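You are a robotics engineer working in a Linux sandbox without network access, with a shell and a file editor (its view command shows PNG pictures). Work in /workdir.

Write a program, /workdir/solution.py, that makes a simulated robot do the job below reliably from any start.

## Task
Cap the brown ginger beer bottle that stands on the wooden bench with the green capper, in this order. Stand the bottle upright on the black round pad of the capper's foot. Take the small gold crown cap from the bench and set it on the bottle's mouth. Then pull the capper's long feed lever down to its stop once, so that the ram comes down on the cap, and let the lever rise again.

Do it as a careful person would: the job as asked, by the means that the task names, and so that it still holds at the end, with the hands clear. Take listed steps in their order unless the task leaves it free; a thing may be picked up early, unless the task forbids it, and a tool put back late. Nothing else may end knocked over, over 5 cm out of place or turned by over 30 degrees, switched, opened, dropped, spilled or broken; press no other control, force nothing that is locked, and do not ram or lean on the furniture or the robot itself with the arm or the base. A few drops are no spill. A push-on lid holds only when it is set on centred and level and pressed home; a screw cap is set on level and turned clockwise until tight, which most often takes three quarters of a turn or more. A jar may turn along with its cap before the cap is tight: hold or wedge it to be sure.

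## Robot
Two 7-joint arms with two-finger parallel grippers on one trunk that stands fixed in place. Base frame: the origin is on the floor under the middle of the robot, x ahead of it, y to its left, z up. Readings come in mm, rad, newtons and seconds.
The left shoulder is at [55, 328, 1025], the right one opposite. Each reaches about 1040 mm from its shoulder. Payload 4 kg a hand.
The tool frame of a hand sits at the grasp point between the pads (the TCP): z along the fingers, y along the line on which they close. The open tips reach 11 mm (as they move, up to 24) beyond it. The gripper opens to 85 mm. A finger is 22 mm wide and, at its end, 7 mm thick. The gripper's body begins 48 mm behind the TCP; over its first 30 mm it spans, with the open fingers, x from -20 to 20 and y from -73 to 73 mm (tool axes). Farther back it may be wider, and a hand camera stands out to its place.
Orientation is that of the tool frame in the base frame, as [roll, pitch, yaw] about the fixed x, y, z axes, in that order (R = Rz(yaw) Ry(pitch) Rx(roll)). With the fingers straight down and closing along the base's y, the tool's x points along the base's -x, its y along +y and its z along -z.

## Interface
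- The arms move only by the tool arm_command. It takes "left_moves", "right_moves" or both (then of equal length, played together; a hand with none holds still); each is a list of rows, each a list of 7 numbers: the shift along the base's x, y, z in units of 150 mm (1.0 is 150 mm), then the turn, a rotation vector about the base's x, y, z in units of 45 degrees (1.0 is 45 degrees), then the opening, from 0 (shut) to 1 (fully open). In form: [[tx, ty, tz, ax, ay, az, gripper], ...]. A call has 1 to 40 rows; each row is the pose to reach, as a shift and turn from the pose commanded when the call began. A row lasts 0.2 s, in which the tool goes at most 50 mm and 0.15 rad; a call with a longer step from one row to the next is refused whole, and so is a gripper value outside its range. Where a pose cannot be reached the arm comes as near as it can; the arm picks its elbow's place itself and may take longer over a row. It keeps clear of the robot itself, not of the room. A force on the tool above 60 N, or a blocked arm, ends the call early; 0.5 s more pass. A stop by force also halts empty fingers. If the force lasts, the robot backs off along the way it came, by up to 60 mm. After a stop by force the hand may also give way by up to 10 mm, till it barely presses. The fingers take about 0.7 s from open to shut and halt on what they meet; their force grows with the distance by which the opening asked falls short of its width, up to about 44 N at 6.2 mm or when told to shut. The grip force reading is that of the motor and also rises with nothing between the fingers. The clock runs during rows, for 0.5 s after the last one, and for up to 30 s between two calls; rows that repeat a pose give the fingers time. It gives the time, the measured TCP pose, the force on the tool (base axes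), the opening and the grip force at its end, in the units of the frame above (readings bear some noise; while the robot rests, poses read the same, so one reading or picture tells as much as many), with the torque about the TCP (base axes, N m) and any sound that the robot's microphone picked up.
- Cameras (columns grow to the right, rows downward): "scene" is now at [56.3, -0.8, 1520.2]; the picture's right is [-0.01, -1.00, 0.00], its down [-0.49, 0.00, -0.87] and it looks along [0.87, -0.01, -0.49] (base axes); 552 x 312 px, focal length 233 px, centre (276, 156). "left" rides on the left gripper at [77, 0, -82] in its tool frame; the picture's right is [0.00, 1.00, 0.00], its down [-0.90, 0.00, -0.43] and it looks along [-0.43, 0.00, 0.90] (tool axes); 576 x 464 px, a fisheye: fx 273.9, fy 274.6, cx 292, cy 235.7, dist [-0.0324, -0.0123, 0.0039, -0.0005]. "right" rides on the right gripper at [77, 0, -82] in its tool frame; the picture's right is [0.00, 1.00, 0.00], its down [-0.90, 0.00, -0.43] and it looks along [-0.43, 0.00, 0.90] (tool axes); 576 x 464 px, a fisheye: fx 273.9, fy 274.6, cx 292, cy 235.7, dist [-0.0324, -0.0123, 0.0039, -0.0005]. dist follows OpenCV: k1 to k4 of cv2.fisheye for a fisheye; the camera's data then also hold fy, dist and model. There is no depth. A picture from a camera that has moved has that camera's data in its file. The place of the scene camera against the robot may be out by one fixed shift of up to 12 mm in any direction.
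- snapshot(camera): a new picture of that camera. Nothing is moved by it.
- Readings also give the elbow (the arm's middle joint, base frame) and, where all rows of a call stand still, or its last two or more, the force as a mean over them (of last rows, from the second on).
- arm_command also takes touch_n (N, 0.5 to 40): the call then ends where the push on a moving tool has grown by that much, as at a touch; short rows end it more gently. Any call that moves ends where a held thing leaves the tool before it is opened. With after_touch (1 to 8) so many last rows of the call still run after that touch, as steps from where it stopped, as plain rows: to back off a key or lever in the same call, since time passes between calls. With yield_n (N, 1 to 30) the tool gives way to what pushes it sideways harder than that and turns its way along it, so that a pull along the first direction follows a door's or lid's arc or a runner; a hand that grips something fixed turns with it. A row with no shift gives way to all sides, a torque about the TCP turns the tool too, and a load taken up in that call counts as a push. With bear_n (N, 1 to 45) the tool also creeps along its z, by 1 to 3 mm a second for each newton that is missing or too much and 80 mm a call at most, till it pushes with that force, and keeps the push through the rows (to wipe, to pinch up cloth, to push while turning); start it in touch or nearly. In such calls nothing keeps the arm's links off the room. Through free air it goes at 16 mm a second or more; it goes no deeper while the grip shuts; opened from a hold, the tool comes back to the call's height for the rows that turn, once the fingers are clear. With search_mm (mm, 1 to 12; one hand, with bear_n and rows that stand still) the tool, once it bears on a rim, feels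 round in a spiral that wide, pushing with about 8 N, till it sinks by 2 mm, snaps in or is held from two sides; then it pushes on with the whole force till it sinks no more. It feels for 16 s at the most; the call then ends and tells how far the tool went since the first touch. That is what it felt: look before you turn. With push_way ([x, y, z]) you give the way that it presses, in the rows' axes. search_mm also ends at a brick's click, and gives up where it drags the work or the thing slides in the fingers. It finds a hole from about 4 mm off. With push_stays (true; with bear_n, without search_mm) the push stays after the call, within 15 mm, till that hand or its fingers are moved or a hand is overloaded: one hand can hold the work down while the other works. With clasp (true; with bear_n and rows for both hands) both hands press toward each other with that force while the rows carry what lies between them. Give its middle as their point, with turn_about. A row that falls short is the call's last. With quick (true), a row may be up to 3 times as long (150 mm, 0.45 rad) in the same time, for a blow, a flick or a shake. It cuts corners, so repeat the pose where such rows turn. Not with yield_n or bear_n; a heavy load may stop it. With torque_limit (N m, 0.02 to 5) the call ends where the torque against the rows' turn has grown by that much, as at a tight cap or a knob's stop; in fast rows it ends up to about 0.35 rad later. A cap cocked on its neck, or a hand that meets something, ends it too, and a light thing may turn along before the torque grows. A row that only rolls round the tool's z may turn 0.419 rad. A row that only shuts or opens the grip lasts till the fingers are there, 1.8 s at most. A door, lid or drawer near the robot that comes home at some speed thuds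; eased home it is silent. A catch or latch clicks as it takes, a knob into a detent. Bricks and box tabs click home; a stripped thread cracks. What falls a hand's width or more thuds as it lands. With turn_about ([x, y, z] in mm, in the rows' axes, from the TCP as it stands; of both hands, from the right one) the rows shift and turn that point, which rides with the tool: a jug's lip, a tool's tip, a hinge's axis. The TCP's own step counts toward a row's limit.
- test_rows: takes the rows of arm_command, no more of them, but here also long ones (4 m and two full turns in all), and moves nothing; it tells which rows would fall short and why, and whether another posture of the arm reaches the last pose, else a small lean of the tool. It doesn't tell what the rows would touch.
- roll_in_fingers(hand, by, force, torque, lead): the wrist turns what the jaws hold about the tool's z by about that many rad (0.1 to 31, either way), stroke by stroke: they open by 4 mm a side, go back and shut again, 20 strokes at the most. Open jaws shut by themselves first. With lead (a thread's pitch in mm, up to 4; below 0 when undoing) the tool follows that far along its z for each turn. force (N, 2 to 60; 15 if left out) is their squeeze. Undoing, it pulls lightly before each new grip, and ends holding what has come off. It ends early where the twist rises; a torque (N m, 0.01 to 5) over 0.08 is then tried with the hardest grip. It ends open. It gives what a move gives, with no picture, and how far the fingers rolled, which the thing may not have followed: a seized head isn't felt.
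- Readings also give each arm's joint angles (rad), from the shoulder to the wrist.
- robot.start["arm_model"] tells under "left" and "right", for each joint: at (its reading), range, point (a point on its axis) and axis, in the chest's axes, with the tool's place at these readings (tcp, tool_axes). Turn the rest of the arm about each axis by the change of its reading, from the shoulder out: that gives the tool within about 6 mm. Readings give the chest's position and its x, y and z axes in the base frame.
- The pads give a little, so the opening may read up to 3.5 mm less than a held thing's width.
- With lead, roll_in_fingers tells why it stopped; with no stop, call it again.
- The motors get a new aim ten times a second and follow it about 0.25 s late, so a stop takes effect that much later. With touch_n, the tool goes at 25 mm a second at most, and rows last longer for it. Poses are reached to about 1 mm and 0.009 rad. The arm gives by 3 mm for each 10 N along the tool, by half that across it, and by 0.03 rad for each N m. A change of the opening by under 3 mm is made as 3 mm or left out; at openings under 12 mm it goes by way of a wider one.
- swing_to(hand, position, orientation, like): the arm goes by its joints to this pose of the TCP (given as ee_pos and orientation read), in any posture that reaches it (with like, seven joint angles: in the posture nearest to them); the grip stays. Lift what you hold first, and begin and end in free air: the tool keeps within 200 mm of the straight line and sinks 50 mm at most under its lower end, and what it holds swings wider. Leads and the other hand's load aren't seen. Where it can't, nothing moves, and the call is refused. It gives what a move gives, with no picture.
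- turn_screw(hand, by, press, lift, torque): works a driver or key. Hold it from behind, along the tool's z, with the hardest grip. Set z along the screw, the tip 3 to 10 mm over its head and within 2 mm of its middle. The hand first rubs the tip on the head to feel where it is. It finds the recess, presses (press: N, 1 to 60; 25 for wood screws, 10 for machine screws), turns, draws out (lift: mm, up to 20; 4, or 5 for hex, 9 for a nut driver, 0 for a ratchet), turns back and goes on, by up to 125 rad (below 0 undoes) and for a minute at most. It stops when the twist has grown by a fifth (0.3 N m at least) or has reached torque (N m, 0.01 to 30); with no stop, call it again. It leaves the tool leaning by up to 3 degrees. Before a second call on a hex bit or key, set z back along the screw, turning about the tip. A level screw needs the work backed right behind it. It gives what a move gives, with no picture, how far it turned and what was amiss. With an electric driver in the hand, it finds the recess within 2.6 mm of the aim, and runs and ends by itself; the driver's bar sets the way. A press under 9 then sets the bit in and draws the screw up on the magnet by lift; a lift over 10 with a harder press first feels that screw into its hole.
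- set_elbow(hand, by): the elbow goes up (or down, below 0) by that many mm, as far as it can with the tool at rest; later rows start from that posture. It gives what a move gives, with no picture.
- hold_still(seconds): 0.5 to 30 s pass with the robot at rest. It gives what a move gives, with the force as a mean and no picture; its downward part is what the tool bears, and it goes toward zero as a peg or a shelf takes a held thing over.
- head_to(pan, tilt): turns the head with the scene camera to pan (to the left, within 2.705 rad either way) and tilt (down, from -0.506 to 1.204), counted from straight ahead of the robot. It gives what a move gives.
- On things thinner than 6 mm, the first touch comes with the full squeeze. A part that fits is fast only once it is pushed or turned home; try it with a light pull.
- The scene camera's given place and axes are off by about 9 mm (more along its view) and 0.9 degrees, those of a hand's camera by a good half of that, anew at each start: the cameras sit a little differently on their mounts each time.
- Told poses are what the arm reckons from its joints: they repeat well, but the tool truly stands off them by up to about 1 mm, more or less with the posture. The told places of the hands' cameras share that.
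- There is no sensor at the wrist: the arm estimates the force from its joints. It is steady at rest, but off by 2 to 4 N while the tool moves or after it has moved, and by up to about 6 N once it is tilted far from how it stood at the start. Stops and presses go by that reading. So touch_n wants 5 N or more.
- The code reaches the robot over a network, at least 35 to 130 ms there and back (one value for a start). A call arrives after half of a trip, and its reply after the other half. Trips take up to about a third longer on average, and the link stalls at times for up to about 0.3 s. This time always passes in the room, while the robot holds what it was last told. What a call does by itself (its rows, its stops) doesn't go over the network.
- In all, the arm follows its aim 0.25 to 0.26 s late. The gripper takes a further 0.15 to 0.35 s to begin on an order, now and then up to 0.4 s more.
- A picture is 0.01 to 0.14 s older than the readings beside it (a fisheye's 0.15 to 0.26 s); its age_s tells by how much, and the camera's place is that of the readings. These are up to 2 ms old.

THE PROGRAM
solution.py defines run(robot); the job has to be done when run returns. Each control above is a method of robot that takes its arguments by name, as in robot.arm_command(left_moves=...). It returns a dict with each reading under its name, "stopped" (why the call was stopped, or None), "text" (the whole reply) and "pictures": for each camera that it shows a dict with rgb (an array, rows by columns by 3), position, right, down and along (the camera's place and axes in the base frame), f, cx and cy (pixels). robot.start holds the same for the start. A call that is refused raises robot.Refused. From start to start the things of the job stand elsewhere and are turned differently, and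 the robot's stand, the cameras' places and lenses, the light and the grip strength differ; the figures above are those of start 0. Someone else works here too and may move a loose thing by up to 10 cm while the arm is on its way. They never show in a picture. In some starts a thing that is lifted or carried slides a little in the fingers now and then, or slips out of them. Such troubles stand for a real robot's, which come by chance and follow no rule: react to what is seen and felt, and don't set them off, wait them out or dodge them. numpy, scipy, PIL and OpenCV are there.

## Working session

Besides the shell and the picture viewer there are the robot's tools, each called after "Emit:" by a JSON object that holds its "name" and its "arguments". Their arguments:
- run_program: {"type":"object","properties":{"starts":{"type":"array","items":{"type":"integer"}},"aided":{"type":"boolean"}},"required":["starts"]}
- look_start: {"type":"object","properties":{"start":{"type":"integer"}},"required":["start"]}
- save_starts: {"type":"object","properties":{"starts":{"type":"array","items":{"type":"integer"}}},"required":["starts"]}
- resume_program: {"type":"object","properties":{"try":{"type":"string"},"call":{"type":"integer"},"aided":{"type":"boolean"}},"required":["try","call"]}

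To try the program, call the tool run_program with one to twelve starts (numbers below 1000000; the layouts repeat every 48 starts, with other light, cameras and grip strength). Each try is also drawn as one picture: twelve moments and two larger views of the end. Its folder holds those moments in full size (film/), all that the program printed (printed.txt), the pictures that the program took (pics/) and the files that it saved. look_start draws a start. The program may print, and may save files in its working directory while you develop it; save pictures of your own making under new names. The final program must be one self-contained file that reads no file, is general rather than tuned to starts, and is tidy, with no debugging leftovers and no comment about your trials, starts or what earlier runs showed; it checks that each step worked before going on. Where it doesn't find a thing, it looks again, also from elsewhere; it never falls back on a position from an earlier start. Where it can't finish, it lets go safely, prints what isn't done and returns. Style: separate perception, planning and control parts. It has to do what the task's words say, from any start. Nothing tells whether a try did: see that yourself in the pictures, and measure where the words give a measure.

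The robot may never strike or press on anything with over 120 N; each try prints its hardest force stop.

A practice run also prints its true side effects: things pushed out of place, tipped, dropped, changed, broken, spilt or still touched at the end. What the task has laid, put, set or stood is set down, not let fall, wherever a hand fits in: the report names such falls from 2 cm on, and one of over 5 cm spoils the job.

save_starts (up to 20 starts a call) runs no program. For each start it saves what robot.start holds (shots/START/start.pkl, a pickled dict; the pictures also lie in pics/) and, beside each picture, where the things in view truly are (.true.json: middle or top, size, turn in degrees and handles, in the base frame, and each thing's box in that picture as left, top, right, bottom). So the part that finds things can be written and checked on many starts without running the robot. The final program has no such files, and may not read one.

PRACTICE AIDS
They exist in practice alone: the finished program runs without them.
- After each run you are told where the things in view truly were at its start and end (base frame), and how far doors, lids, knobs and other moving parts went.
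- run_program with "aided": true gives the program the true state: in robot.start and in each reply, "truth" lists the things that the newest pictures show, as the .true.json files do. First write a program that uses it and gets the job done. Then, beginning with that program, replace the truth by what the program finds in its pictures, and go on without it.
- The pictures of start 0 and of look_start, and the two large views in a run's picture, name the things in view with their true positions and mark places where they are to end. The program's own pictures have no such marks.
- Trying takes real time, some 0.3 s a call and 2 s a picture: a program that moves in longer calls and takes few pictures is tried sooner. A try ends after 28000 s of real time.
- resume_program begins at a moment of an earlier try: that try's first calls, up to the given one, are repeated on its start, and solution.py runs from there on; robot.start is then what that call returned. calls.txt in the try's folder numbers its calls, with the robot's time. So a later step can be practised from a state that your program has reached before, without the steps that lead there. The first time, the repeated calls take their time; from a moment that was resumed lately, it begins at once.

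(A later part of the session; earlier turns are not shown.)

```bash
cd /workdir; wc -l src/*.py; cat src/a_head.py src/b_model.py
```

```text
  121 src/a_head.py
  187 src/b_model.py
  426 src/c_perception.py
  625 src/d_plan.py
  165 src/e_control.py
  402 src/f_job.py
 1926 total
"""Cap a bottle with the bench capper: bottle on the pad, cap on the bottle, pull the lever.

Parts: geometry, models (robot and workshop), perception, planning, control, the job.
Lengths are in mm. The "site" frame hangs on the capper: its origin is on the floor under
the pad, x points to the capper's column, y to the left and z up.
"""
import itertools
from collections import Counter
from contextlib import suppress
from dataclasses import dataclass, replace
from functools import cached_property

import cv2
import numpy as np
from scipy import ndimage
from scipy.spatial.transform import Rotation

HANDS = ("left", "right")
UP = np.array([0.0, 0.0, 1.0])

BENCH_Z = 905.0
FOOT_Z = 921.0
PAD_Z = 923.0
BELL_Z = 1163.0
BOTTLE_HEIGHT = 212.0
BOTTLE_RADIUS = 30.0
CAP_RADIUS = 16.0
CAP_HEIGHT = 6.8
CAP_DEPTH = 6.0
LEVER_PIVOT = np.array([18.0, -33.0, 1277.0])
LEVER_REST = np.radians(8.0)
LEVER_STOP = np.radians(54.5)
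LEVER_STROKE = np.radians(62.0)
LEVER_GRIP = 165.0
FULL_OPENING = 85.0


class Setback(Exception):
    """A step did not work; it may be tried again."""


def other_hand(hand):
    return HANDS[1 - HANDS.index(hand)]


# ======================================================================== geometry

def turn(rotvec):
    return Rotation.from_rotvec(rotvec).as_matrix()


def rotvec(matrix):
    return Rotation.from_matrix(matrix).as_rotvec()


def unit(v):
    v = np.asarray(v, float)
    return v / np.linalg.norm(v, axis=-1, keepdims=True)


def heading(azimuth):
    return np.array([np.cos(azimuth), np.sin(azimuth), 0.0])


def attitude(azimuth, pitch):
    """Tool axes with the fingers dipping by pitch, closing level, the camera on top."""
    along = np.cos(pitch) * heading(azimuth) - np.sin(pitch) * UP
    top = np.sin(pitch) * heading(azimuth) + np.cos(pitch) * UP
    return np.column_stack([top, np.cross(along, top), along])


@dataclass
class Pose:
    p: np.ndarray
    R: np.ndarray

    def shifted(self, by):
        return Pose(self.p + by, self.R)

    def apply(self, local):
        return self.p + np.asarray(local, float) @ self.R.T

    def local(self, points):
        return (np.asarray(points, float) - self.p) @ self.R

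    def carry(self, pose):
        """A pose given in this frame, in the frame that holds this one."""
        return Pose(self.apply(pose.p), self.R @ pose.R)

    def inverse(self):
        return Pose(-self.p @ self.R, self.R.T)

    def toward(self, other, part):
        return Pose(self.p + part * (other.p - self.p),
                    turn(part * rotvec(other.R @ self.R.T)) @ self.R)

    def gap(self, other):
        return np.linalg.norm(other.p - self.p), np.linalg.norm(rotvec(other.R @ self.R.T))


def facing(tool):
    """Level axes whose x points the way that a hand with level jaws is heading."""
    x, y, _ = np.cross(UP, tool.R[:, 1])
    return turn([0, 0, np.arctan2(y, x)])


def placed(local, point, R):
    """The tool pose with axes R that puts a point of the tool frame on the given point."""
    return Pose(np.asarray(point, float) - R @ np.asarray(local, float), R)


def interpolate(poses, step, turn_step):
    """The poses after the first, with more in between so that no step is longer than given."""
    out = []
    for a, b in zip(poses, poses[1:]):
        length, angle = a.gap(b)
        n = max(1, int(np.ceil(max(length / step, angle / turn_step))))
        out += [a.toward(b, k / n) for k in range(1, n + 1)]
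    return out


# ======================================================================== models

def block(x, y, z, rim=0.0):
    """An obstacle: middle, half sizes, and the width of a rounded rim about its upright sides."""
    return [np.mean(x), np.mean(y), np.mean(z), np.ptp(x) / 2, np.ptp(y) / 2, np.ptp(z) / 2, rim]


def post(x, y, radius, z):
    return block((x, x), (y, y), z, radius)


# The fixed furniture of the workshop, in the site frame.
WORKSHOP = {
    "bench": [block((-282, 345), (-505, 1800), (0, BENCH_Z))],
    "walls": [block((338, 600), (-900, 2000), (0, 2600)), block((-2000, 600), (-800, -498), (0, 2600)),
              block((115, 345), (-310, 1400), (1474, 1900)), block((200, 345), (-270, -230), (1360, 1480))],
    "rack": [block((-464, -416), (-500, -178), (0, 1820)), block((-1600, -420), (-500, -182), (0, 1162)),
             block((-1600, -420), (-500, -206), (1160, 1262)), block((-1600, -420), (-500, -182), (1456, 1820))],
    "fruit press": [block((-52, -28), (293, 527), (905, 1293)), post(-40, 410, 90, (980, 1262)),
                    block((-160, -40), (398, 422), (960, 1020)), post(-40, 410, 12, (1290, 1445)),
                    block((-130, 10), (365, 455), (1285, 1360))],
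    "can crusher": [block((-48, 48), (-392, -288), (905, 1285)), post(-40, -340, 45, (905, 1285)),
                    block((-84, 48), (-390, -290), (1040, 1285)), block((-66, -5), (-390, -325), (1280, 1450))],
    "plates": [block((-146, 20), (-368, -315), (905, 921), 30), block((-112, 32), (285, 325), (905, 915)),
               block((-112, 32), (495, 535), (905, 915))],
    "stock": [post(179, 200, 73, (905, 955)), block((180, 280), (-350, -175), (905, 1035)),
              post(106, 800, 112, (905, 1095)), block((-10, 340), (930, 1800), (905, 1120))],
    "foot": [block((x, x + 30), (0.1 * x - 14.5, 14.5 - 0.1 * x), (905, FOOT_Z), 30.6) for x in range(-104, 75, 30)],
    "column": [block((46, 104), (-12, 12), (905, 1320))],
    "head": [block((-22, 94), (-22, 22), (1243, 1308)), post(0, 0, 9, (1185, 1367)),
             block((6, 30), (-42, -20), (1265, 1290))],
    "bell": [post(0, 0, 18, (1162, 1190))],
    "lever": [block((-2, 22), (-39, -27), (1277, 1395)), block((-22, 14), (-45, -21), (1390, 1478))],
}

# Spheres (x, y, z, radius) that cover the hand behind its fingers, in the tool frame.
PALM = np.array(
    [(0, 0, -76, 29), (0, 0, -118, 41), (0, 0, -152, 41), (0, 0, -190, 41), (0, 0, -228, 41),
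     (0, 0, -268, 50), (76, 0, -101, 22), (50, 0, -118, 12), (65, 0, -150, 22)]
    + [(x, side * y, z, r) for side in (-1, 1) for x, y, z, r in
       [(0, 24, -70, 23), (0, 54, -68, 20), (-43, 6, -95, 15), (-43, 6, -114, 15), (65, 27, -150, 22)]], float)
UPPER_ARM = np.array([(0.0, 75), (0.18, 62), (0.35, 52), (0.5, 52), (0.67, 56), (0.84, 66), (1.0, 72)])
FOREARM = np.array([(0.2, 60), (0.4, 48), (0.6, 43), (0.8, 50), (1.0, 59)])
ARM_SPHERES = len(UPPER_ARM) + len(FOREARM)
FINGERTIP_SPHERES = 6


def finger_reach(opening):
    """How far the fingertips stand beyond the TCP; they swing forward as they close."""
    return np.sqrt(57.15 ** 2 - (opening / 2 - 5.1) ** 2) - 32.2


def hand_spheres(opening):
    tip, y = finger_reach(opening), opening / 2
    knuckles = [(0, y + 12, tip - 43, 16), (0, 0.5 * y + 32, tip - 64, 19), (0, 0.6 * y + 6, tip - 58, 20)]
    tips = [(-5, y + 4, tip - 6, 7.5), (5, y + 4, tip - 6, 7.5), (0, y + 5, tip - 22, 11)]
    both = [(x, side * y, z, r) for part in (knuckles, tips) for x, y, z, r in part for side in (-1, 1)]
    return np.vstack([PALM, both])


class Arm:
    """Kinematics of one arm, for many postures at once."""

    def __init__(self, model, chest):
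        self.at = np.array(model["at"])
        self.points = chest.apply(model["point"])
        self.axes = unit(model["axis"]) @ chest.R.T
        self.tcp = chest.apply(model["tcp"])
        self.tool = chest.R @ Rotation.from_matrix(np.array(model["tool_axes"]).T).as_matrix()
        self.low, self.high = np.array(model["range"]).T
        self.cross = np.array([np.cross(np.eye(3), a) for a in self.axes])

    def forward(self, q):
        """TCP, tool axes, joint points and joint axes for postures q (n by 7)."""
        q = np.atleast_2d(q) - self.at
        R, t = np.broadcast_to(np.eye(3), (len(q), 3, 3)), np.zeros((len(q), 3))
        points, axes = [], []
        for i, K in enumerate(self.cross):
            points.append(R @ self.points[i] + t)
            axes.append(R @ self.axes[i])
            angle = q[:, i, None, None]
            R = R @ (np.eye(3) + np.sin(angle) * K + (1 - np.cos(angle)) * (K @ K))
            t = points[-1] - R @ self.points[i]
        return R @ self.tcp + t, R @ self.tool, np.stack(points, 1), np.stack(axes, 1)

    def pose(self, q):
        p, R, _, _ = self.forward(q)
        return Pose(p[0], R[0])

    def solve(self, q, p, R, rounds):
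        """Least joint motion from q to the poses, as the arm's own controller takes it."""
        q = np.array(q, float)
        for k in range(rounds + 1):
            tcp, tool, points, axes = self.forward(q)
            error = np.hstack([(p - tcp) / 300, rotvec(R @ tool.transpose(0, 2, 1))])
            if k == rounds:
                return q, np.abs(error).max(1) < 0.003
            Jt = np.concatenate([np.cross(axes, tcp[:, None] - points) / 300, axes], 2)
            step = (Jt @ np.linalg.solve(Jt.transpose(0, 2, 1) @ Jt + 2e-4 * np.eye(6), error[..., None]))[..., 0]
            q += step * np.minimum(1, 0.5 / (np.abs(step).max(1, keepdims=True) + 1e-9))

    def track(self, q, poses):
        """The postures that the arm takes on from q as its tool goes through the poses."""
        postures = [np.array(q, float)]
        for pose in poses:
            postures.append(self.solve(postures[-1][None], pose.p[None], pose.R[None], 3)[0][0])
        return np.array(postures)

    def ease(self, q):
        """How far (rad) the joints are from their limits and the elbow from being stretched."""
        return np.minimum(np.minimum(q - self.low, self.high - q).min(-1), q[..., 3] - 0.3)

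    def spheres(self, q, opening):
        """Middles (n, m, 3) and radii (m) of the spheres that cover the arm and its hand."""
        tcp, tool, points, _ = self.forward(q)
        shoulder, elbow, wrist = points[:, 1, None], points[:, 3, None], points[:, 5, None]
        hand = hand_spheres(opening)
        middles = np.concatenate([shoulder + UPPER_ARM[:, :1] * (elbow - shoulder),
                                  elbow + FOREARM[:, :1] * (wrist - elbow),
                                  tcp[:, None] + hand[:, :3] @ tool.transpose(0, 2, 1)], 1)
        return middles, np.concatenate([UPPER_ARM[:, 1], FOREARM[:, 1], hand[:, 3]])


def distance_to(points, obstacles):
    """Signed distance from points (..., 3) to the nearest of the obstacles."""
    x, y, z = (np.ascontiguousarray(points[..., k], np.float32) for k in range(3))
    nearest = np.full(x.shape, 1e4, np.float32)
    for cx, cy, cz, hx, hy, hz, radius in np.array(obstacles, np.float32).reshape(-1, 7):
        dx, dy, dz = np.abs(x - cx) - hx, np.abs(y - cy) - hy, np.abs(z - cz) - hz
        level = np.sqrt(np.maximum(dx, 0) ** 2 + np.maximum(dy, 0) ** 2) + np.minimum(np.maximum(dx, dy), 0) - radius
        d = np.sqrt(np.maximum(level, 0) ** 2 + np.maximum(dz, 0) ** 2) + np.minimum(np.maximum(level, dz), 0)
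        np.minimum(nearest, d, out=nearest)
    return nearest


def bottle_blocks(foot):
    x, y, z = foot
    return [post(x, y, BOTTLE_RADIUS, (z, z + 135)), post(x, y, 24, (z + 135, z + 160)),
            post(x, y, 16, (z + 160, z + BOTTLE_HEIGHT + 2))]


def apart(a, a_radii, b, b_radii):
    """For each set of spheres in a, the least gap to the spheres b."""
    square = (a * a).sum(2)[:, :, None] + (b * b).sum(2)[:, None] - 2 * a @ b.transpose(0, 2, 1)
    return (np.sqrt(np.maximum(square, 0)) - a_radii[:, None] - b_radii).min((1, 2))


class Space:
    """The room that one arm has among obstacles (site frame), the other arm and its own body.

    The hand has to work close to the `near` and `met` obstacles, and counts as clear of them
    with less room to spare; its fingertips may touch the `met` ones. `doubt` is how far the
    site may be off.
    """

    NEAR_ALLOWANCE = 20.0
    ROBOT_MARGIN = 15.0

    def __init__(self, arm, site, far, near, met, other_arm, opening, doubt):
        self.arm, self.site, self.far, self.near, self.met = arm, site, far, near, met
        self.other_arm, self.opening, self.doubt = other_arm, opening, doubt
        x, y, z = arm.points[0]
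        self.stand = [post(x, y, 52, (700, z + 150))]
        self.trunk = [block((-90, 190), (-475, 475), (0, 745)), post(x, -y, 52, (700, z + 150)),
                      post(-40, 0, 28, (700, 1500)), post(5, 0, 80, (1460, 1580))]

    def clearance(self, q):
        q = np.atleast_2d(q)
        return np.concatenate([self._clearance(q[k:k + 1500]) for k in range(0, len(q), 1500)] or [[]])

    def _clearance(self, q):
        middles, radii = self.arm.spheres(q, self.opening)
        local = self.site.local(middles)
        room = (distance_to(local, self.far) - radii).min(1)
        if self.near or self.met:
            gap = (distance_to(local, self.near + self.met) - radii)[:, :-FINGERTIP_SPHERES]
            gap[:, ARM_SPHERES:] += self.NEAR_ALLOWANCE
            tips = distance_to(local[:, -FINGERTIP_SPHERES:], self.near) - radii[-FINGERTIP_SPHERES:]
            room = np.min([room, gap.min(1), 2 * tips.min(1) + 8], 0)
        outer = slice(ARM_SPHERES - 2, None)
        own = [(distance_to(middles[:, 2:], self.trunk) - radii[2:]).min(1),
               (distance_to(middles[:, outer], self.stand) - radii[outer]).min(1),
               apart(middles[:, outer], radii[outer], middles[:, :3], radii[:3]),
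               apart(middles, radii, *self.other_arm)]
        return np.minimum(room - self.doubt, np.min(own, 0) - self.ROBOT_MARGIN)
```

```bash
cd /workdir; cat src/c_perception.py | head -c 29000
```

```text
# ======================================================================== perception

HAND_CAMERA = Pose(np.array([77.0, 0.0, -82.0]), turn([0, -0.4436, 0]) @ turn([0, 0, np.pi / 2]))
MOUNT_SPREAD = [3, 3, 6, 0.006, 0.006, 0.006, 0.003]


def soft(x, width):
    return 0.5 + 0.5 * np.tanh(x / width)


class View:
    """A picture and its camera. mount holds the camera's shift, turn and zoom against what is told."""

    def __init__(self, picture, mount=None):
        self.rgb = np.asarray(picture["rgb"], np.float32)
        self.told = Pose(np.array(picture["position"], float),
                         unit([picture["right"], picture["down"], picture["along"]]).T)
        self.focal = np.array([picture["f"], picture.get("fy", picture["f"])], float)
        self.centre = np.array([picture["cx"], picture["cy"]], float) - 0.5
        self.lens = picture.get("dist")
        self.mount = np.zeros(7) if mount is None else mount

    @cached_property
    def tool(self):
        """The pose of the hand that bears this camera."""
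        return placed(HAND_CAMERA.p, self.told.p, self.told.R @ HAND_CAMERA.R.T)

    def camera(self, mount=None):
        mount = self.mount if mount is None else mount
        return self.told.carry(Pose(mount[:3], turn(mount[3:6])))

    def project(self, points, mount=None):
        """Pixels (column, row) of points in the base frame; far outside for what lies behind."""
        local = self.camera(mount).local(points)
        across, depth = local[..., :2], local[..., 2:]
        if self.lens is None:
            flat = across / np.maximum(depth, 1e-3)
        else:
            off_axis = np.linalg.norm(across, axis=-1, keepdims=True) + 1e-9
            angle = np.minimum(np.arctan2(off_axis, depth), 1.5)
            flat = across / off_axis * angle * (1 + angle ** 2 * np.polyval(self.lens[::-1], angle ** 2))
        return self.centre + (1 + (self.mount if mount is None else mount)[6]) * self.focal * flat

    def shows(self, pixels, border=2):
        inside = ((pixels > border) & (pixels < np.array(self.rgb.shape[1::-1]) - 1 - border)).all(-1)
        if self.lens is not None:
            inside &= np.linalg.norm(pixels - self.centre, axis=-1) < 282 - border
        return inside

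    def read(self, image, pixels):
        return ndimage.map_coordinates(image, [pixels[..., 1], pixels[..., 0]], order=1, mode="nearest")

    def look_up(self, image, points):
        """The image's values where the points fall, and zero where they are out of the picture."""
        pixels = self.project(points)
        return self.read(image, pixels) * self.shows(pixels)

    @cached_property
    def logs(self):
        return np.log(cv2.GaussianBlur(self.rgb, (0, 0), 0.7) + 12).transpose(2, 0, 1)

    @cached_property
    def green(self):
        r, g, b = self.logs
        return soft(g - r - 0.02, 0.07) * soft(g - b - 0.25, 0.1) * soft(1.25 - g + b, 0.15) * soft(4.95 - g, 0.2)

    @cached_property
    def blue(self):
        r, g, b = self.logs
        return soft(b - r - 0.4, 0.2) * soft(g - r - 0.15, 0.15)

    @cached_property
    def gold(self):
        r, g, b = self.logs
        return soft(g - b - 1.0, 0.25) * soft(0.42 - r + g, 0.08) * soft(r - g - 0.02, 0.08) * soft(g - 3.8, 0.25)

    @cached_property
    def brown(self):
        r, g, b = self.logs
        return soft(r - g - 0.27, 0.1) * soft(4.15 - g, 0.25)


def landmarks():
    """Groups of points (site frame) by which the capper is told: colour, weight, height, places."""
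    def grid(xs, ys):
        return np.array(list(itertools.product(xs, ys)), float)
    sides = np.vstack([grid([-110, -60, 0, 60], [-85, 85]), grid([-170, 140], [-30, 30])])
    return [("green", 2.0, FOOT_Z, np.vstack([grid([-115, -85, -55], [-30, 0, 30]), grid([55, 85], [-22, 22])])),
            ("green", -0.5, FOOT_Z, grid([-14, 14], [-14, 14])),
            ("green", -1.0, FOOT_Z, sides),
            ("green", 1.0, 1275.0, grid([-5, 20, 50, 75], [0])),
            ("green", -0.5, 1275.0, grid([-90, 160], [0])),
            ("blue", 0.3, 912.0, grid([-95, -40, 15], [305, 515])),
            ("blue", 0.3, 1000.0, grid([-40], [305, 515])),
            ("blue", 0.3, 1140.0, grid([-40], [305, 515])),
            ("blue", 0.6, 1277.0, grid([-40], [310, 350, 470, 510]))]


def site_at(x, y, yaw):
    return Pose(np.array([x, y, 0.0]), turn([0, 0, yaw]))


def find_capper(views):
    """The likeliest site frame."""
    cell, rim = 12.0, 50
    xs, ys = np.arange(-400, 1300, cell), np.arange(-1200, 1200, cell)
    plane = np.stack(np.meshgrid(xs, ys, [0.0], indexing="ij"), -1)[:, :, 0]
    yaws = np.radians(np.arange(-180, 180, 3))
    scores = np.zeros((len(yaws), len(xs), len(ys)), np.float32)
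    for colour, weight, z, places in landmarks():
        layer = sum(view.look_up(getattr(view, colour), plane + z * UP) for view in views)
        layer = np.pad(weight / len(places) * ndimage.gaussian_filter(layer, 0.7), rim)
        for score, yaw in zip(scores, yaws):
            for i, j in np.round(places @ turn([0, 0, yaw])[:2, :2].T / cell).astype(int) + rim:
                score += layer[i:i + len(xs), j:j + len(ys)]
    k, i, j = np.unravel_index(np.argmax(scores), scores.shape)
    shifts = np.arange(-21, 22, 3.0)
    tries = np.array(list(itertools.product(xs[i] + shifts, ys[j] + shifts, yaws[k] + shifts / 200)))
    axes, fine = turn(tries[:, 2:] * UP), np.zeros(len(tries))
    for colour, weight, z, places in landmarks():
        points = places @ axes[:, :, :2].transpose(0, 2, 1) + (tries * [1, 1, 0] + z * UP)[:, None]
        fine += weight * sum(view.look_up(getattr(view, colour), points).mean(1) for view in views)
    return site_at(*np.average(tries, 0, np.exp(25 * (fine / fine.max() - 1))))


class Solid:
    """A profile (radius, height; from the bottom up) swept round an axis, or round a convex core.

    blend weighs red, green and blue so that the solid comes out brighter than what lies around it.
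    """

    def __init__(self, profile, blend, core=((0.0, 0.0),), spacing=4.0, shown=None):
        self.profile, self.blend, self.shown = np.array(profile, float), np.array(blend, np.float32), shown
        self.spacing, core, radius = spacing, np.array(core, float), self.profile[:, 0].max()
        angles = np.linspace(0, 2 * np.pi, max(24, int(2 * np.pi * radius / spacing)), endpoint=False)
        outward = np.column_stack([np.cos(angles), np.sin(angles)])
        rings = [np.hstack([core[np.argmax(outward @ core.T, axis=1)], outward])]
        for a, b in zip(core, np.roll(core, -1, 0)) if len(core) > 1 else ():
            along = np.linspace(a, b, int(np.linalg.norm(b - a) / spacing))[1:-1]
            rings.append(np.hstack([along, np.tile(unit(b - a)[::-1] * [1, -1], (len(along), 1))]))
        self.ring, self.round = np.vstack(rings), len(core) == 1
        rise = np.diff(self.profile, axis=0)
        self.slopes = np.concatenate([[-np.pi / 2], np.arctan2(-rise[:, 0], rise[:, 1]), [np.pi / 2]])

    def outline(self, eye):
        """Points on the outline as seen from eye, and the surface's normals there (own frame)."""
        parts = []
        for (r, z), low, high in zip(self.profile, self.slopes, self.slopes[1:]):
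            outward = self.ring[:, 2:]
            flat = self.ring[:, :2] + r * outward
            slope = np.arctan(-((eye[:2] - flat) * outward).sum(1) / (eye[2] - z + 1e-6))
            keep = (slope >= low) & (slope <= high)
            parts.append(np.column_stack([flat, np.full(len(flat), z), np.cos(slope)[:, None] * outward,
                                          np.sin(slope)])[keep])
        for a, b, slope in zip(self.profile, self.profile[1:], self.slopes[1:]) if self.round else ():
            count = int(np.linalg.norm(b - a) / self.spacing + 0.5)
            r, z = (a + (np.arange(count)[:, None] + 0.5) / max(count, 1) * (b - a)).T
            cosine = (r - np.tan(slope) * (eye[2] - z)) / np.linalg.norm(eye[:2])
            for side in (-1, 1):
                angle = np.arctan2(eye[1], eye[0]) + side * np.arccos(np.clip(cosine, -1, 1))
                outward = np.column_stack([np.cos(angle), np.sin(angle)])
                parts.append(np.column_stack([r[:, None] * outward, z, np.cos(slope) * outward,
                                              np.full(count, np.sin(slope))])[np.abs(cosine) < 1])
        found = np.vstack(parts)
        found = found[self.shown(found)] if self.shown else found
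        return found[:, :3], found[:, 3:]


class Lines:
    """Straight pieces of outline (start, end, a way outward), each with its mirror image in y."""

    def __init__(self, lines, blend):
        self.blend = np.array(blend, np.float32)
        rows = [(point * flip, np.subtract(b, a) * flip, np.multiply(out, flip))
                for a, b, out in lines for flip in ([1, 1, 1], [1, -1, 1])
                for point in np.linspace(a, b, int(np.linalg.norm(np.subtract(b, a)) / 1.5) + 2)]
        self.points, self.tangents, self.outward = np.array(rows, float).transpose(1, 0, 2)

    def outline(self, eye):
        normals = unit(np.cross(self.tangents, eye - self.points))
        return self.points, normals * np.sign((normals * self.outward).sum(1, keepdims=True))


FOOT = Solid([(30.6, 908.6), (30.6, FOOT_Z - 2), (28.6, FOOT_Z)], (-1, 1, 0),
             core=[(-103.7, -25.7), (75, -7.8), (75, 7.8), (-103.7, 25.7)], spacing=5.0,
             shown=lambda p: p[:, 0] < 68)
PAD = Solid([(35.4, FOOT_Z), (35.4, PAD_Z)], (0, -0.6, 0))
OPEN_FINGERS = Lines([((10.45, 43.5, 9.4), (10.45, 47.3, 9.4), (0, 0, 1)), ((8, 42.05, 9.4), (-8, 42.05, 9.4), (0, -1, 0)),
                      ((-10.45, 42.05, 5.4), (-10.45, 42.05, -23.6), (0, -1, 0)),
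                      ((10.45, 48.8, 7.4), (10.45, 48.8, 2.4), (0, 1, 0))], (-0.2, -0.2, -0.1))
BOTTLE = Solid([(29.8, 0), (29.8, 116), (29.1, 122), (13.6, 168), (12.5, 176), (12.1, 186), (12.0, BOTTLE_HEIGHT)],
               (0.6, -1, -0.3), spacing=2.5, shown=lambda p: p[:, 2] > 90)
CAP = Solid([(15.95, 0), (15.95, 1.2), (14.1, 5.5), (12.6, CAP_HEIGHT)], (0, 0.6, -1), spacing=1.5)


@dataclass
class Edges:
    """Points of a solid's outline, and where a picture shows the edges that go with them."""
    points: np.ndarray
    pixels: np.ndarray
    normals: np.ndarray
    weights: np.ndarray


def find_edges(view, solid, pose, reach, mount=None, inside=None):
    """Look across the solid's outline, by up to reach pixels, for the steepest edges."""
    points, normals = solid.outline(pose.local(view.camera(mount).p))
    pixels = view.project(pose.apply(points), mount)
    normals = unit(view.project(pose.apply(points + 0.3 * normals), mount) - pixels + 1e-9)
    keep = view.shows(pixels, reach + 2)
    points, pixels, normals = points[keep], pixels[keep], normals[keep]
    steps = np.arange(-reach - 4, reach + 4.1, 0.5)
    lines = pixels[:, None] + steps[:, None] * normals[:, None]
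    sideways = normals[:, None, ::-1] * [1, -1]
    image = view.rgb @ solid.blend
    profile = np.mean([view.read(image, lines + k * sideways) for k in (-1, 0, 1)], 0)
    fall = -2 * ndimage.gaussian_filter1d(profile, 1.5, order=1, mode="nearest")
    merit = fall if inside is None else fall * view.read(inside, lines - 2.5 * normals[:, None])
    peak = (fall >= np.roll(fall, 1, 1)) & (fall >= np.roll(fall, -1, 1)) & (np.abs(steps) <= reach)
    merit = merit * peak * (1 - 0.4 * (steps / reach) ** 2)
    rows, k = np.arange(len(points)), np.clip(np.argmax(merit, axis=1), 1, len(steps) - 2)
    before, at, after = fall[rows, k - 1], fall[rows, k], fall[rows, k + 1]
    offset = steps[k] + 0.25 * np.clip((before - after) / np.minimum(before - 2 * at + after, -1e-6), -1, 1)
    return Edges(points, pixels + offset[:, None] * normals, normals, np.clip(merit[rows, k] / 2.5 - 0.4, 0, 1))


@dataclass
class Sighting:
    """A solid in a view. place and mount give its pose and the camera's mount for the unknowns."""
    view: View
    solid: Solid
    place: object
    inside: np.ndarray = None
    mount: object = lambda unknowns: None
    swell: int = -1


def fit(sightings, spread, reaches):
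    """The unknowns at which the outlines lie best on the pictures' edges.

    spread tells how far each unknown may stand from zero; a sighting's swell names the
    unknown by which its edges seem to lie outward (pixels). Also returns, for each sighting,
    the share of its outline that then lies on an edge.
    """
    def misfits(x):
        return [((s.view.project(s.place(x).apply(e.points), s.mount(x)) - e.pixels) * e.normals).sum(1) + x[s.swell]
                for s, e in zip(sightings, edges)]
    spread, x = np.array(spread, float), np.zeros(len(spread))
    for reach in reaches:
        edges = [find_edges(s.view, s.solid, s.place(x), reach, s.mount(x), s.inside) for s in sightings]
        strength = np.concatenate([e.weights for e in edges])
        for scale in np.geomspace(reach, max(0.6, reach / 5), 4):
            off = np.concatenate(misfits(x))
            slopes = np.array([(np.concatenate(misfits(x + 0.01 * step)) - off) / 0.01 for step in np.diag(spread)])
            weighed = slopes * strength / (1 + (off / scale) ** 2) ** 2 / max(1.0, scale) ** 2
            x -= spread * np.linalg.solve(weighed @ slopes.T + np.eye(len(x)), weighed @ off + x / spread)
    return x, [((np.abs(off) < 1.5) * e.weights).sum() / max(len(off), 12) for off, e in zip(misfits(x), edges)]


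def refine_site(views, site):
    """The site frame fitted to the outline of the capper's foot, and the best view's share on edges.

    The views are turned so that they agree on it.
    """
    def place(x):
        return site.carry(site_at(*x[:3]))

    def mount(k):
        return lambda x: np.concatenate([[0, 0, 0], x[3 + 2 * k:5 + 2 * k], [0, 0]])
    sightings = [Sighting(view, solid, place, inside, mount(k)) for k, view in enumerate(views)
                 for solid, inside in ((FOOT, view.green), (PAD, None))]
    x, shares = fit(sightings, [12, 12, 0.08] + 2 * len(views) * [0.012] + [0.3], (6, 4, 2))
    for k, view in enumerate(views):
        view.mount = mount(k)(x) * (shares[2 * k] > 0.5)
    return place(x), max(shares[::2])


def calibrate(views, site, pad_is_free):
    """The site frame and a hand camera's mount, from views of the capper's foot and the open fingers.

    Returns None if the pictures don't bear the result out.
    """
    def place(x):
        return site.carry(site_at(*x[7:10]))

    def mount(x):
        return x[:7]
    sightings = [Sighting(view, FOOT, place, view.green, mount, 10) for view in views]
    sightings += [Sighting(view, OPEN_FINGERS, lambda x, view=view: view.tool, None, mount, 11) for view in views]
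    sightings += [Sighting(view, PAD, place, None, mount, 12) for view in views if pad_is_free]
    x, shares = fit(sightings, MOUNT_SPREAD + [15, 15, 0.05, 0.3, 0.3, 0.3], (22, 14, 7, 3, 2.5))
    foot, fingers = np.reshape(shares, (-1, len(views))).mean(1)[:2]
    return (place(x), mount(x)) if foot > 0.5 and fingers > 0.4 else None


def on_foot(points):
    """Whether points (site frame) are over the capper's foot."""
    return distance_to(points * [1, 1, 0] + (FOOT_Z - 5) * UP, WORKSHOP["foot"]) < 0


def bench_places(site, step):
    """Points on the bench's top and on the capper's foot, round about the capper."""
    grid = np.array(list(itertools.product(np.arange(-282, 220, step), np.arange(-500, 620, step), [BENCH_Z])))
    furniture = [b for name in ("fruit press", "can crusher", "stock", "column") for b in WORKSHOP[name]]
    grid = grid[distance_to(grid + 30 * UP, furniture) > 6]
    grid[on_foot(grid), 2] = FOOT_Z
    grid[np.hypot(grid[:, 0], grid[:, 1]) < 30, 2] = PAD_Z
    return site.apply(grid)


def bottle_likeness(view, feet):
    """How much the picture looks like an upright bottle on each of the points."""
    side = unit(np.cross(feet - view.camera().p, UP))

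    def brown(levels):
        return np.mean([view.look_up(view.brown, feet + z * UP + across * side) for across, z in levels], 0)
    body = brown([(0, 95), (-18, 112), (18, 112), (0, 125), (-10, 140), (10, 140), (0, 160)])
    neck = brown([(0, 175), (0, 190), (0, 204)])
    flank = np.array([(41, 105), (37, 135), (29, 155), (22, 175), (22, 190), (22, 205)])
    around = brown(flank) + brown(flank * [-1, 1]) + brown([(0, 232), (0, 246)])
    whole = view.shows(view.project(feet + 232 * UP)) & view.shows(view.project(feet + 60 * UP))
    return whole * (np.sqrt(body * neck) - around / 2.5)


def cap_likeness(view, places):
    """How much the picture looks like a cap that lies on each of the points."""
    ray = unit(places - view.camera().p)
    side = unit(np.cross(ray, UP))
    ahead, middle = np.cross(UP, side), places + 4 * UP
    height = (CAP_RADIUS * np.abs(ray[:, 2:]) + 11) * np.cross(side, ray)
    inner = [view.look_up(view.gold, middle + a * side + b * ahead)
             for a, b in ((0, 0), (9, 0), (-9, 0), (0, 8), (0, -8))]
    outer = [view.look_up(view.gold, middle + 25 * np.cos(a) * side + np.sin(a) * height)
             for a in np.arange(8) * np.pi / 4]
    return np.mean(inner, 0) - np.mean(outer, 0) - 0.5 * np.max(outer, 0)


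@dataclass(eq=False)
class Kind:
    """A loose thing of the job: its shape, its colour, how it is told, and how finely it is sought.

    Close by, at least the share `sure` of its outline shows as an edge.
    """
    name: str
    solid: Solid
    colour: str
    likeness: object
    step: float
    sure: float


THE_BOTTLE = Kind("bottle", BOTTLE, "brown", bottle_likeness, 6.0, 0.25)
THE_CAP = Kind("cap", CAP, "gold", cap_likeness, 4.0, 0.45)


def measure(kind, views, guess, spread, reaches=(8, 4, 2.5), pivot=0.0):
    """A thing's pose near the guess, and for each view the share of its outline that lies on edges.

    spread tells how far it may be shifted along its own three axes and tilted about the first
    two; it tilts about the point of its axis at the height pivot.
    """
    def place(x):
        return guess.carry(placed(pivot * UP, x[:3] + pivot * UP, turn([x[3], x[4], 0])))
    sightings = [Sighting(view, kind.solid, place, getattr(view, kind.colour)) for view in views]
    x, shares = fit(sightings, np.maximum([*spread, 0.2], 1e-4), reaches)
    return place(x), shares


def in_fingers(kind, view, before, planned):
    """A held thing's pose in the tool frame, and the share of its outline that bears this out.

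    A slight tilt is less sure than the way the thing was taken.
    """
    spread, pivot = ([2.5, 1, 1.2, 0.005, 0.03], 0.0) if kind is THE_CAP else ([3, 1, 8, 0.005, 0.03], 85.0)
    pose, (share,) = measure(kind, [view], view.tool.carry(before), spread, (14, 7, 3), pivot)
    pose = view.tool.inverse().carry(pose)
    if planned.gap(pose)[1] < 0.07:
        pose = placed(pivot * UP, pose.apply(pivot * UP), planned.R)
    return pose, share


def spot(kind, views, places):
    """The one of the places at which the views show the thing standing, made exact; or None."""
    scores = np.array([kind.likeness(view, places) for view in views])
    votes = np.maximum(scores, 0).sum(0) + scores.max(0)
    for _ in range(4):
        best = np.argmax(votes)
        seen = [view for view, score in zip(views, scores[:, best]) if score > 0.3]
        if seen:
            near = np.linalg.norm(places - places[best], axis=1) < 25
            guess = np.average(places[near], 0, np.exp(12 * (votes[near] - votes[best])))
            guess[2] = places[best, 2]
            pose, shares = measure(kind, seen, Pose(guess, np.eye(3)), [12, 12, 0, 0, 0], (12, 6, 2.5))
            if max(shares) > 0.45:
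                return pose.p
        votes[np.linalg.norm(places - places[best], axis=1) < 40] = -1
    return None


def shows_flutes(view, place):
    """Whether a close view shows the ribbed inside of a cap that lies at this place, not its smooth top."""
    ring = [place + 12 * heading(angle) + 5 * UP for angle in np.linspace(0, 2 * np.pi, 126, endpoint=False)]
    shade = view.look_up(view.logs[1], np.array(ring))
    fine, coarse = (ndimage.gaussian_filter1d(shade, blur, mode="wrap") for blur in (0.7, 3))
    return np.median(np.abs(fine - coarse)) > 0.033


def shows_capped(view, foot):
    """Whether a view shows the bottle standing about at this point, with gold on its mouth."""
    pose, (share,) = measure(THE_BOTTLE, [view], Pose(foot, np.eye(3)), [8, 8, 4, 0, 0], (14, 7, 3))
    top = [pose.apply([x, y, BOTTLE_HEIGHT + z]) for x, y, z in itertools.product((-6, 0, 6), (-6, 0, 6), (-5, 0))]
    return share > 0.2 and view.look_up(view.gold, np.array(top)).mean() > 0.4


@dataclass
class World:
    """What has been seen: the site frame, and where the loose things stand (base frame; None if lost)."""
    site: Pose
    places: dict
    cap_is_upturned: bool = False

    def local(self, kind):
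        place = self.places.get(kind)
        return None if place is None else self.site.local(place)
```

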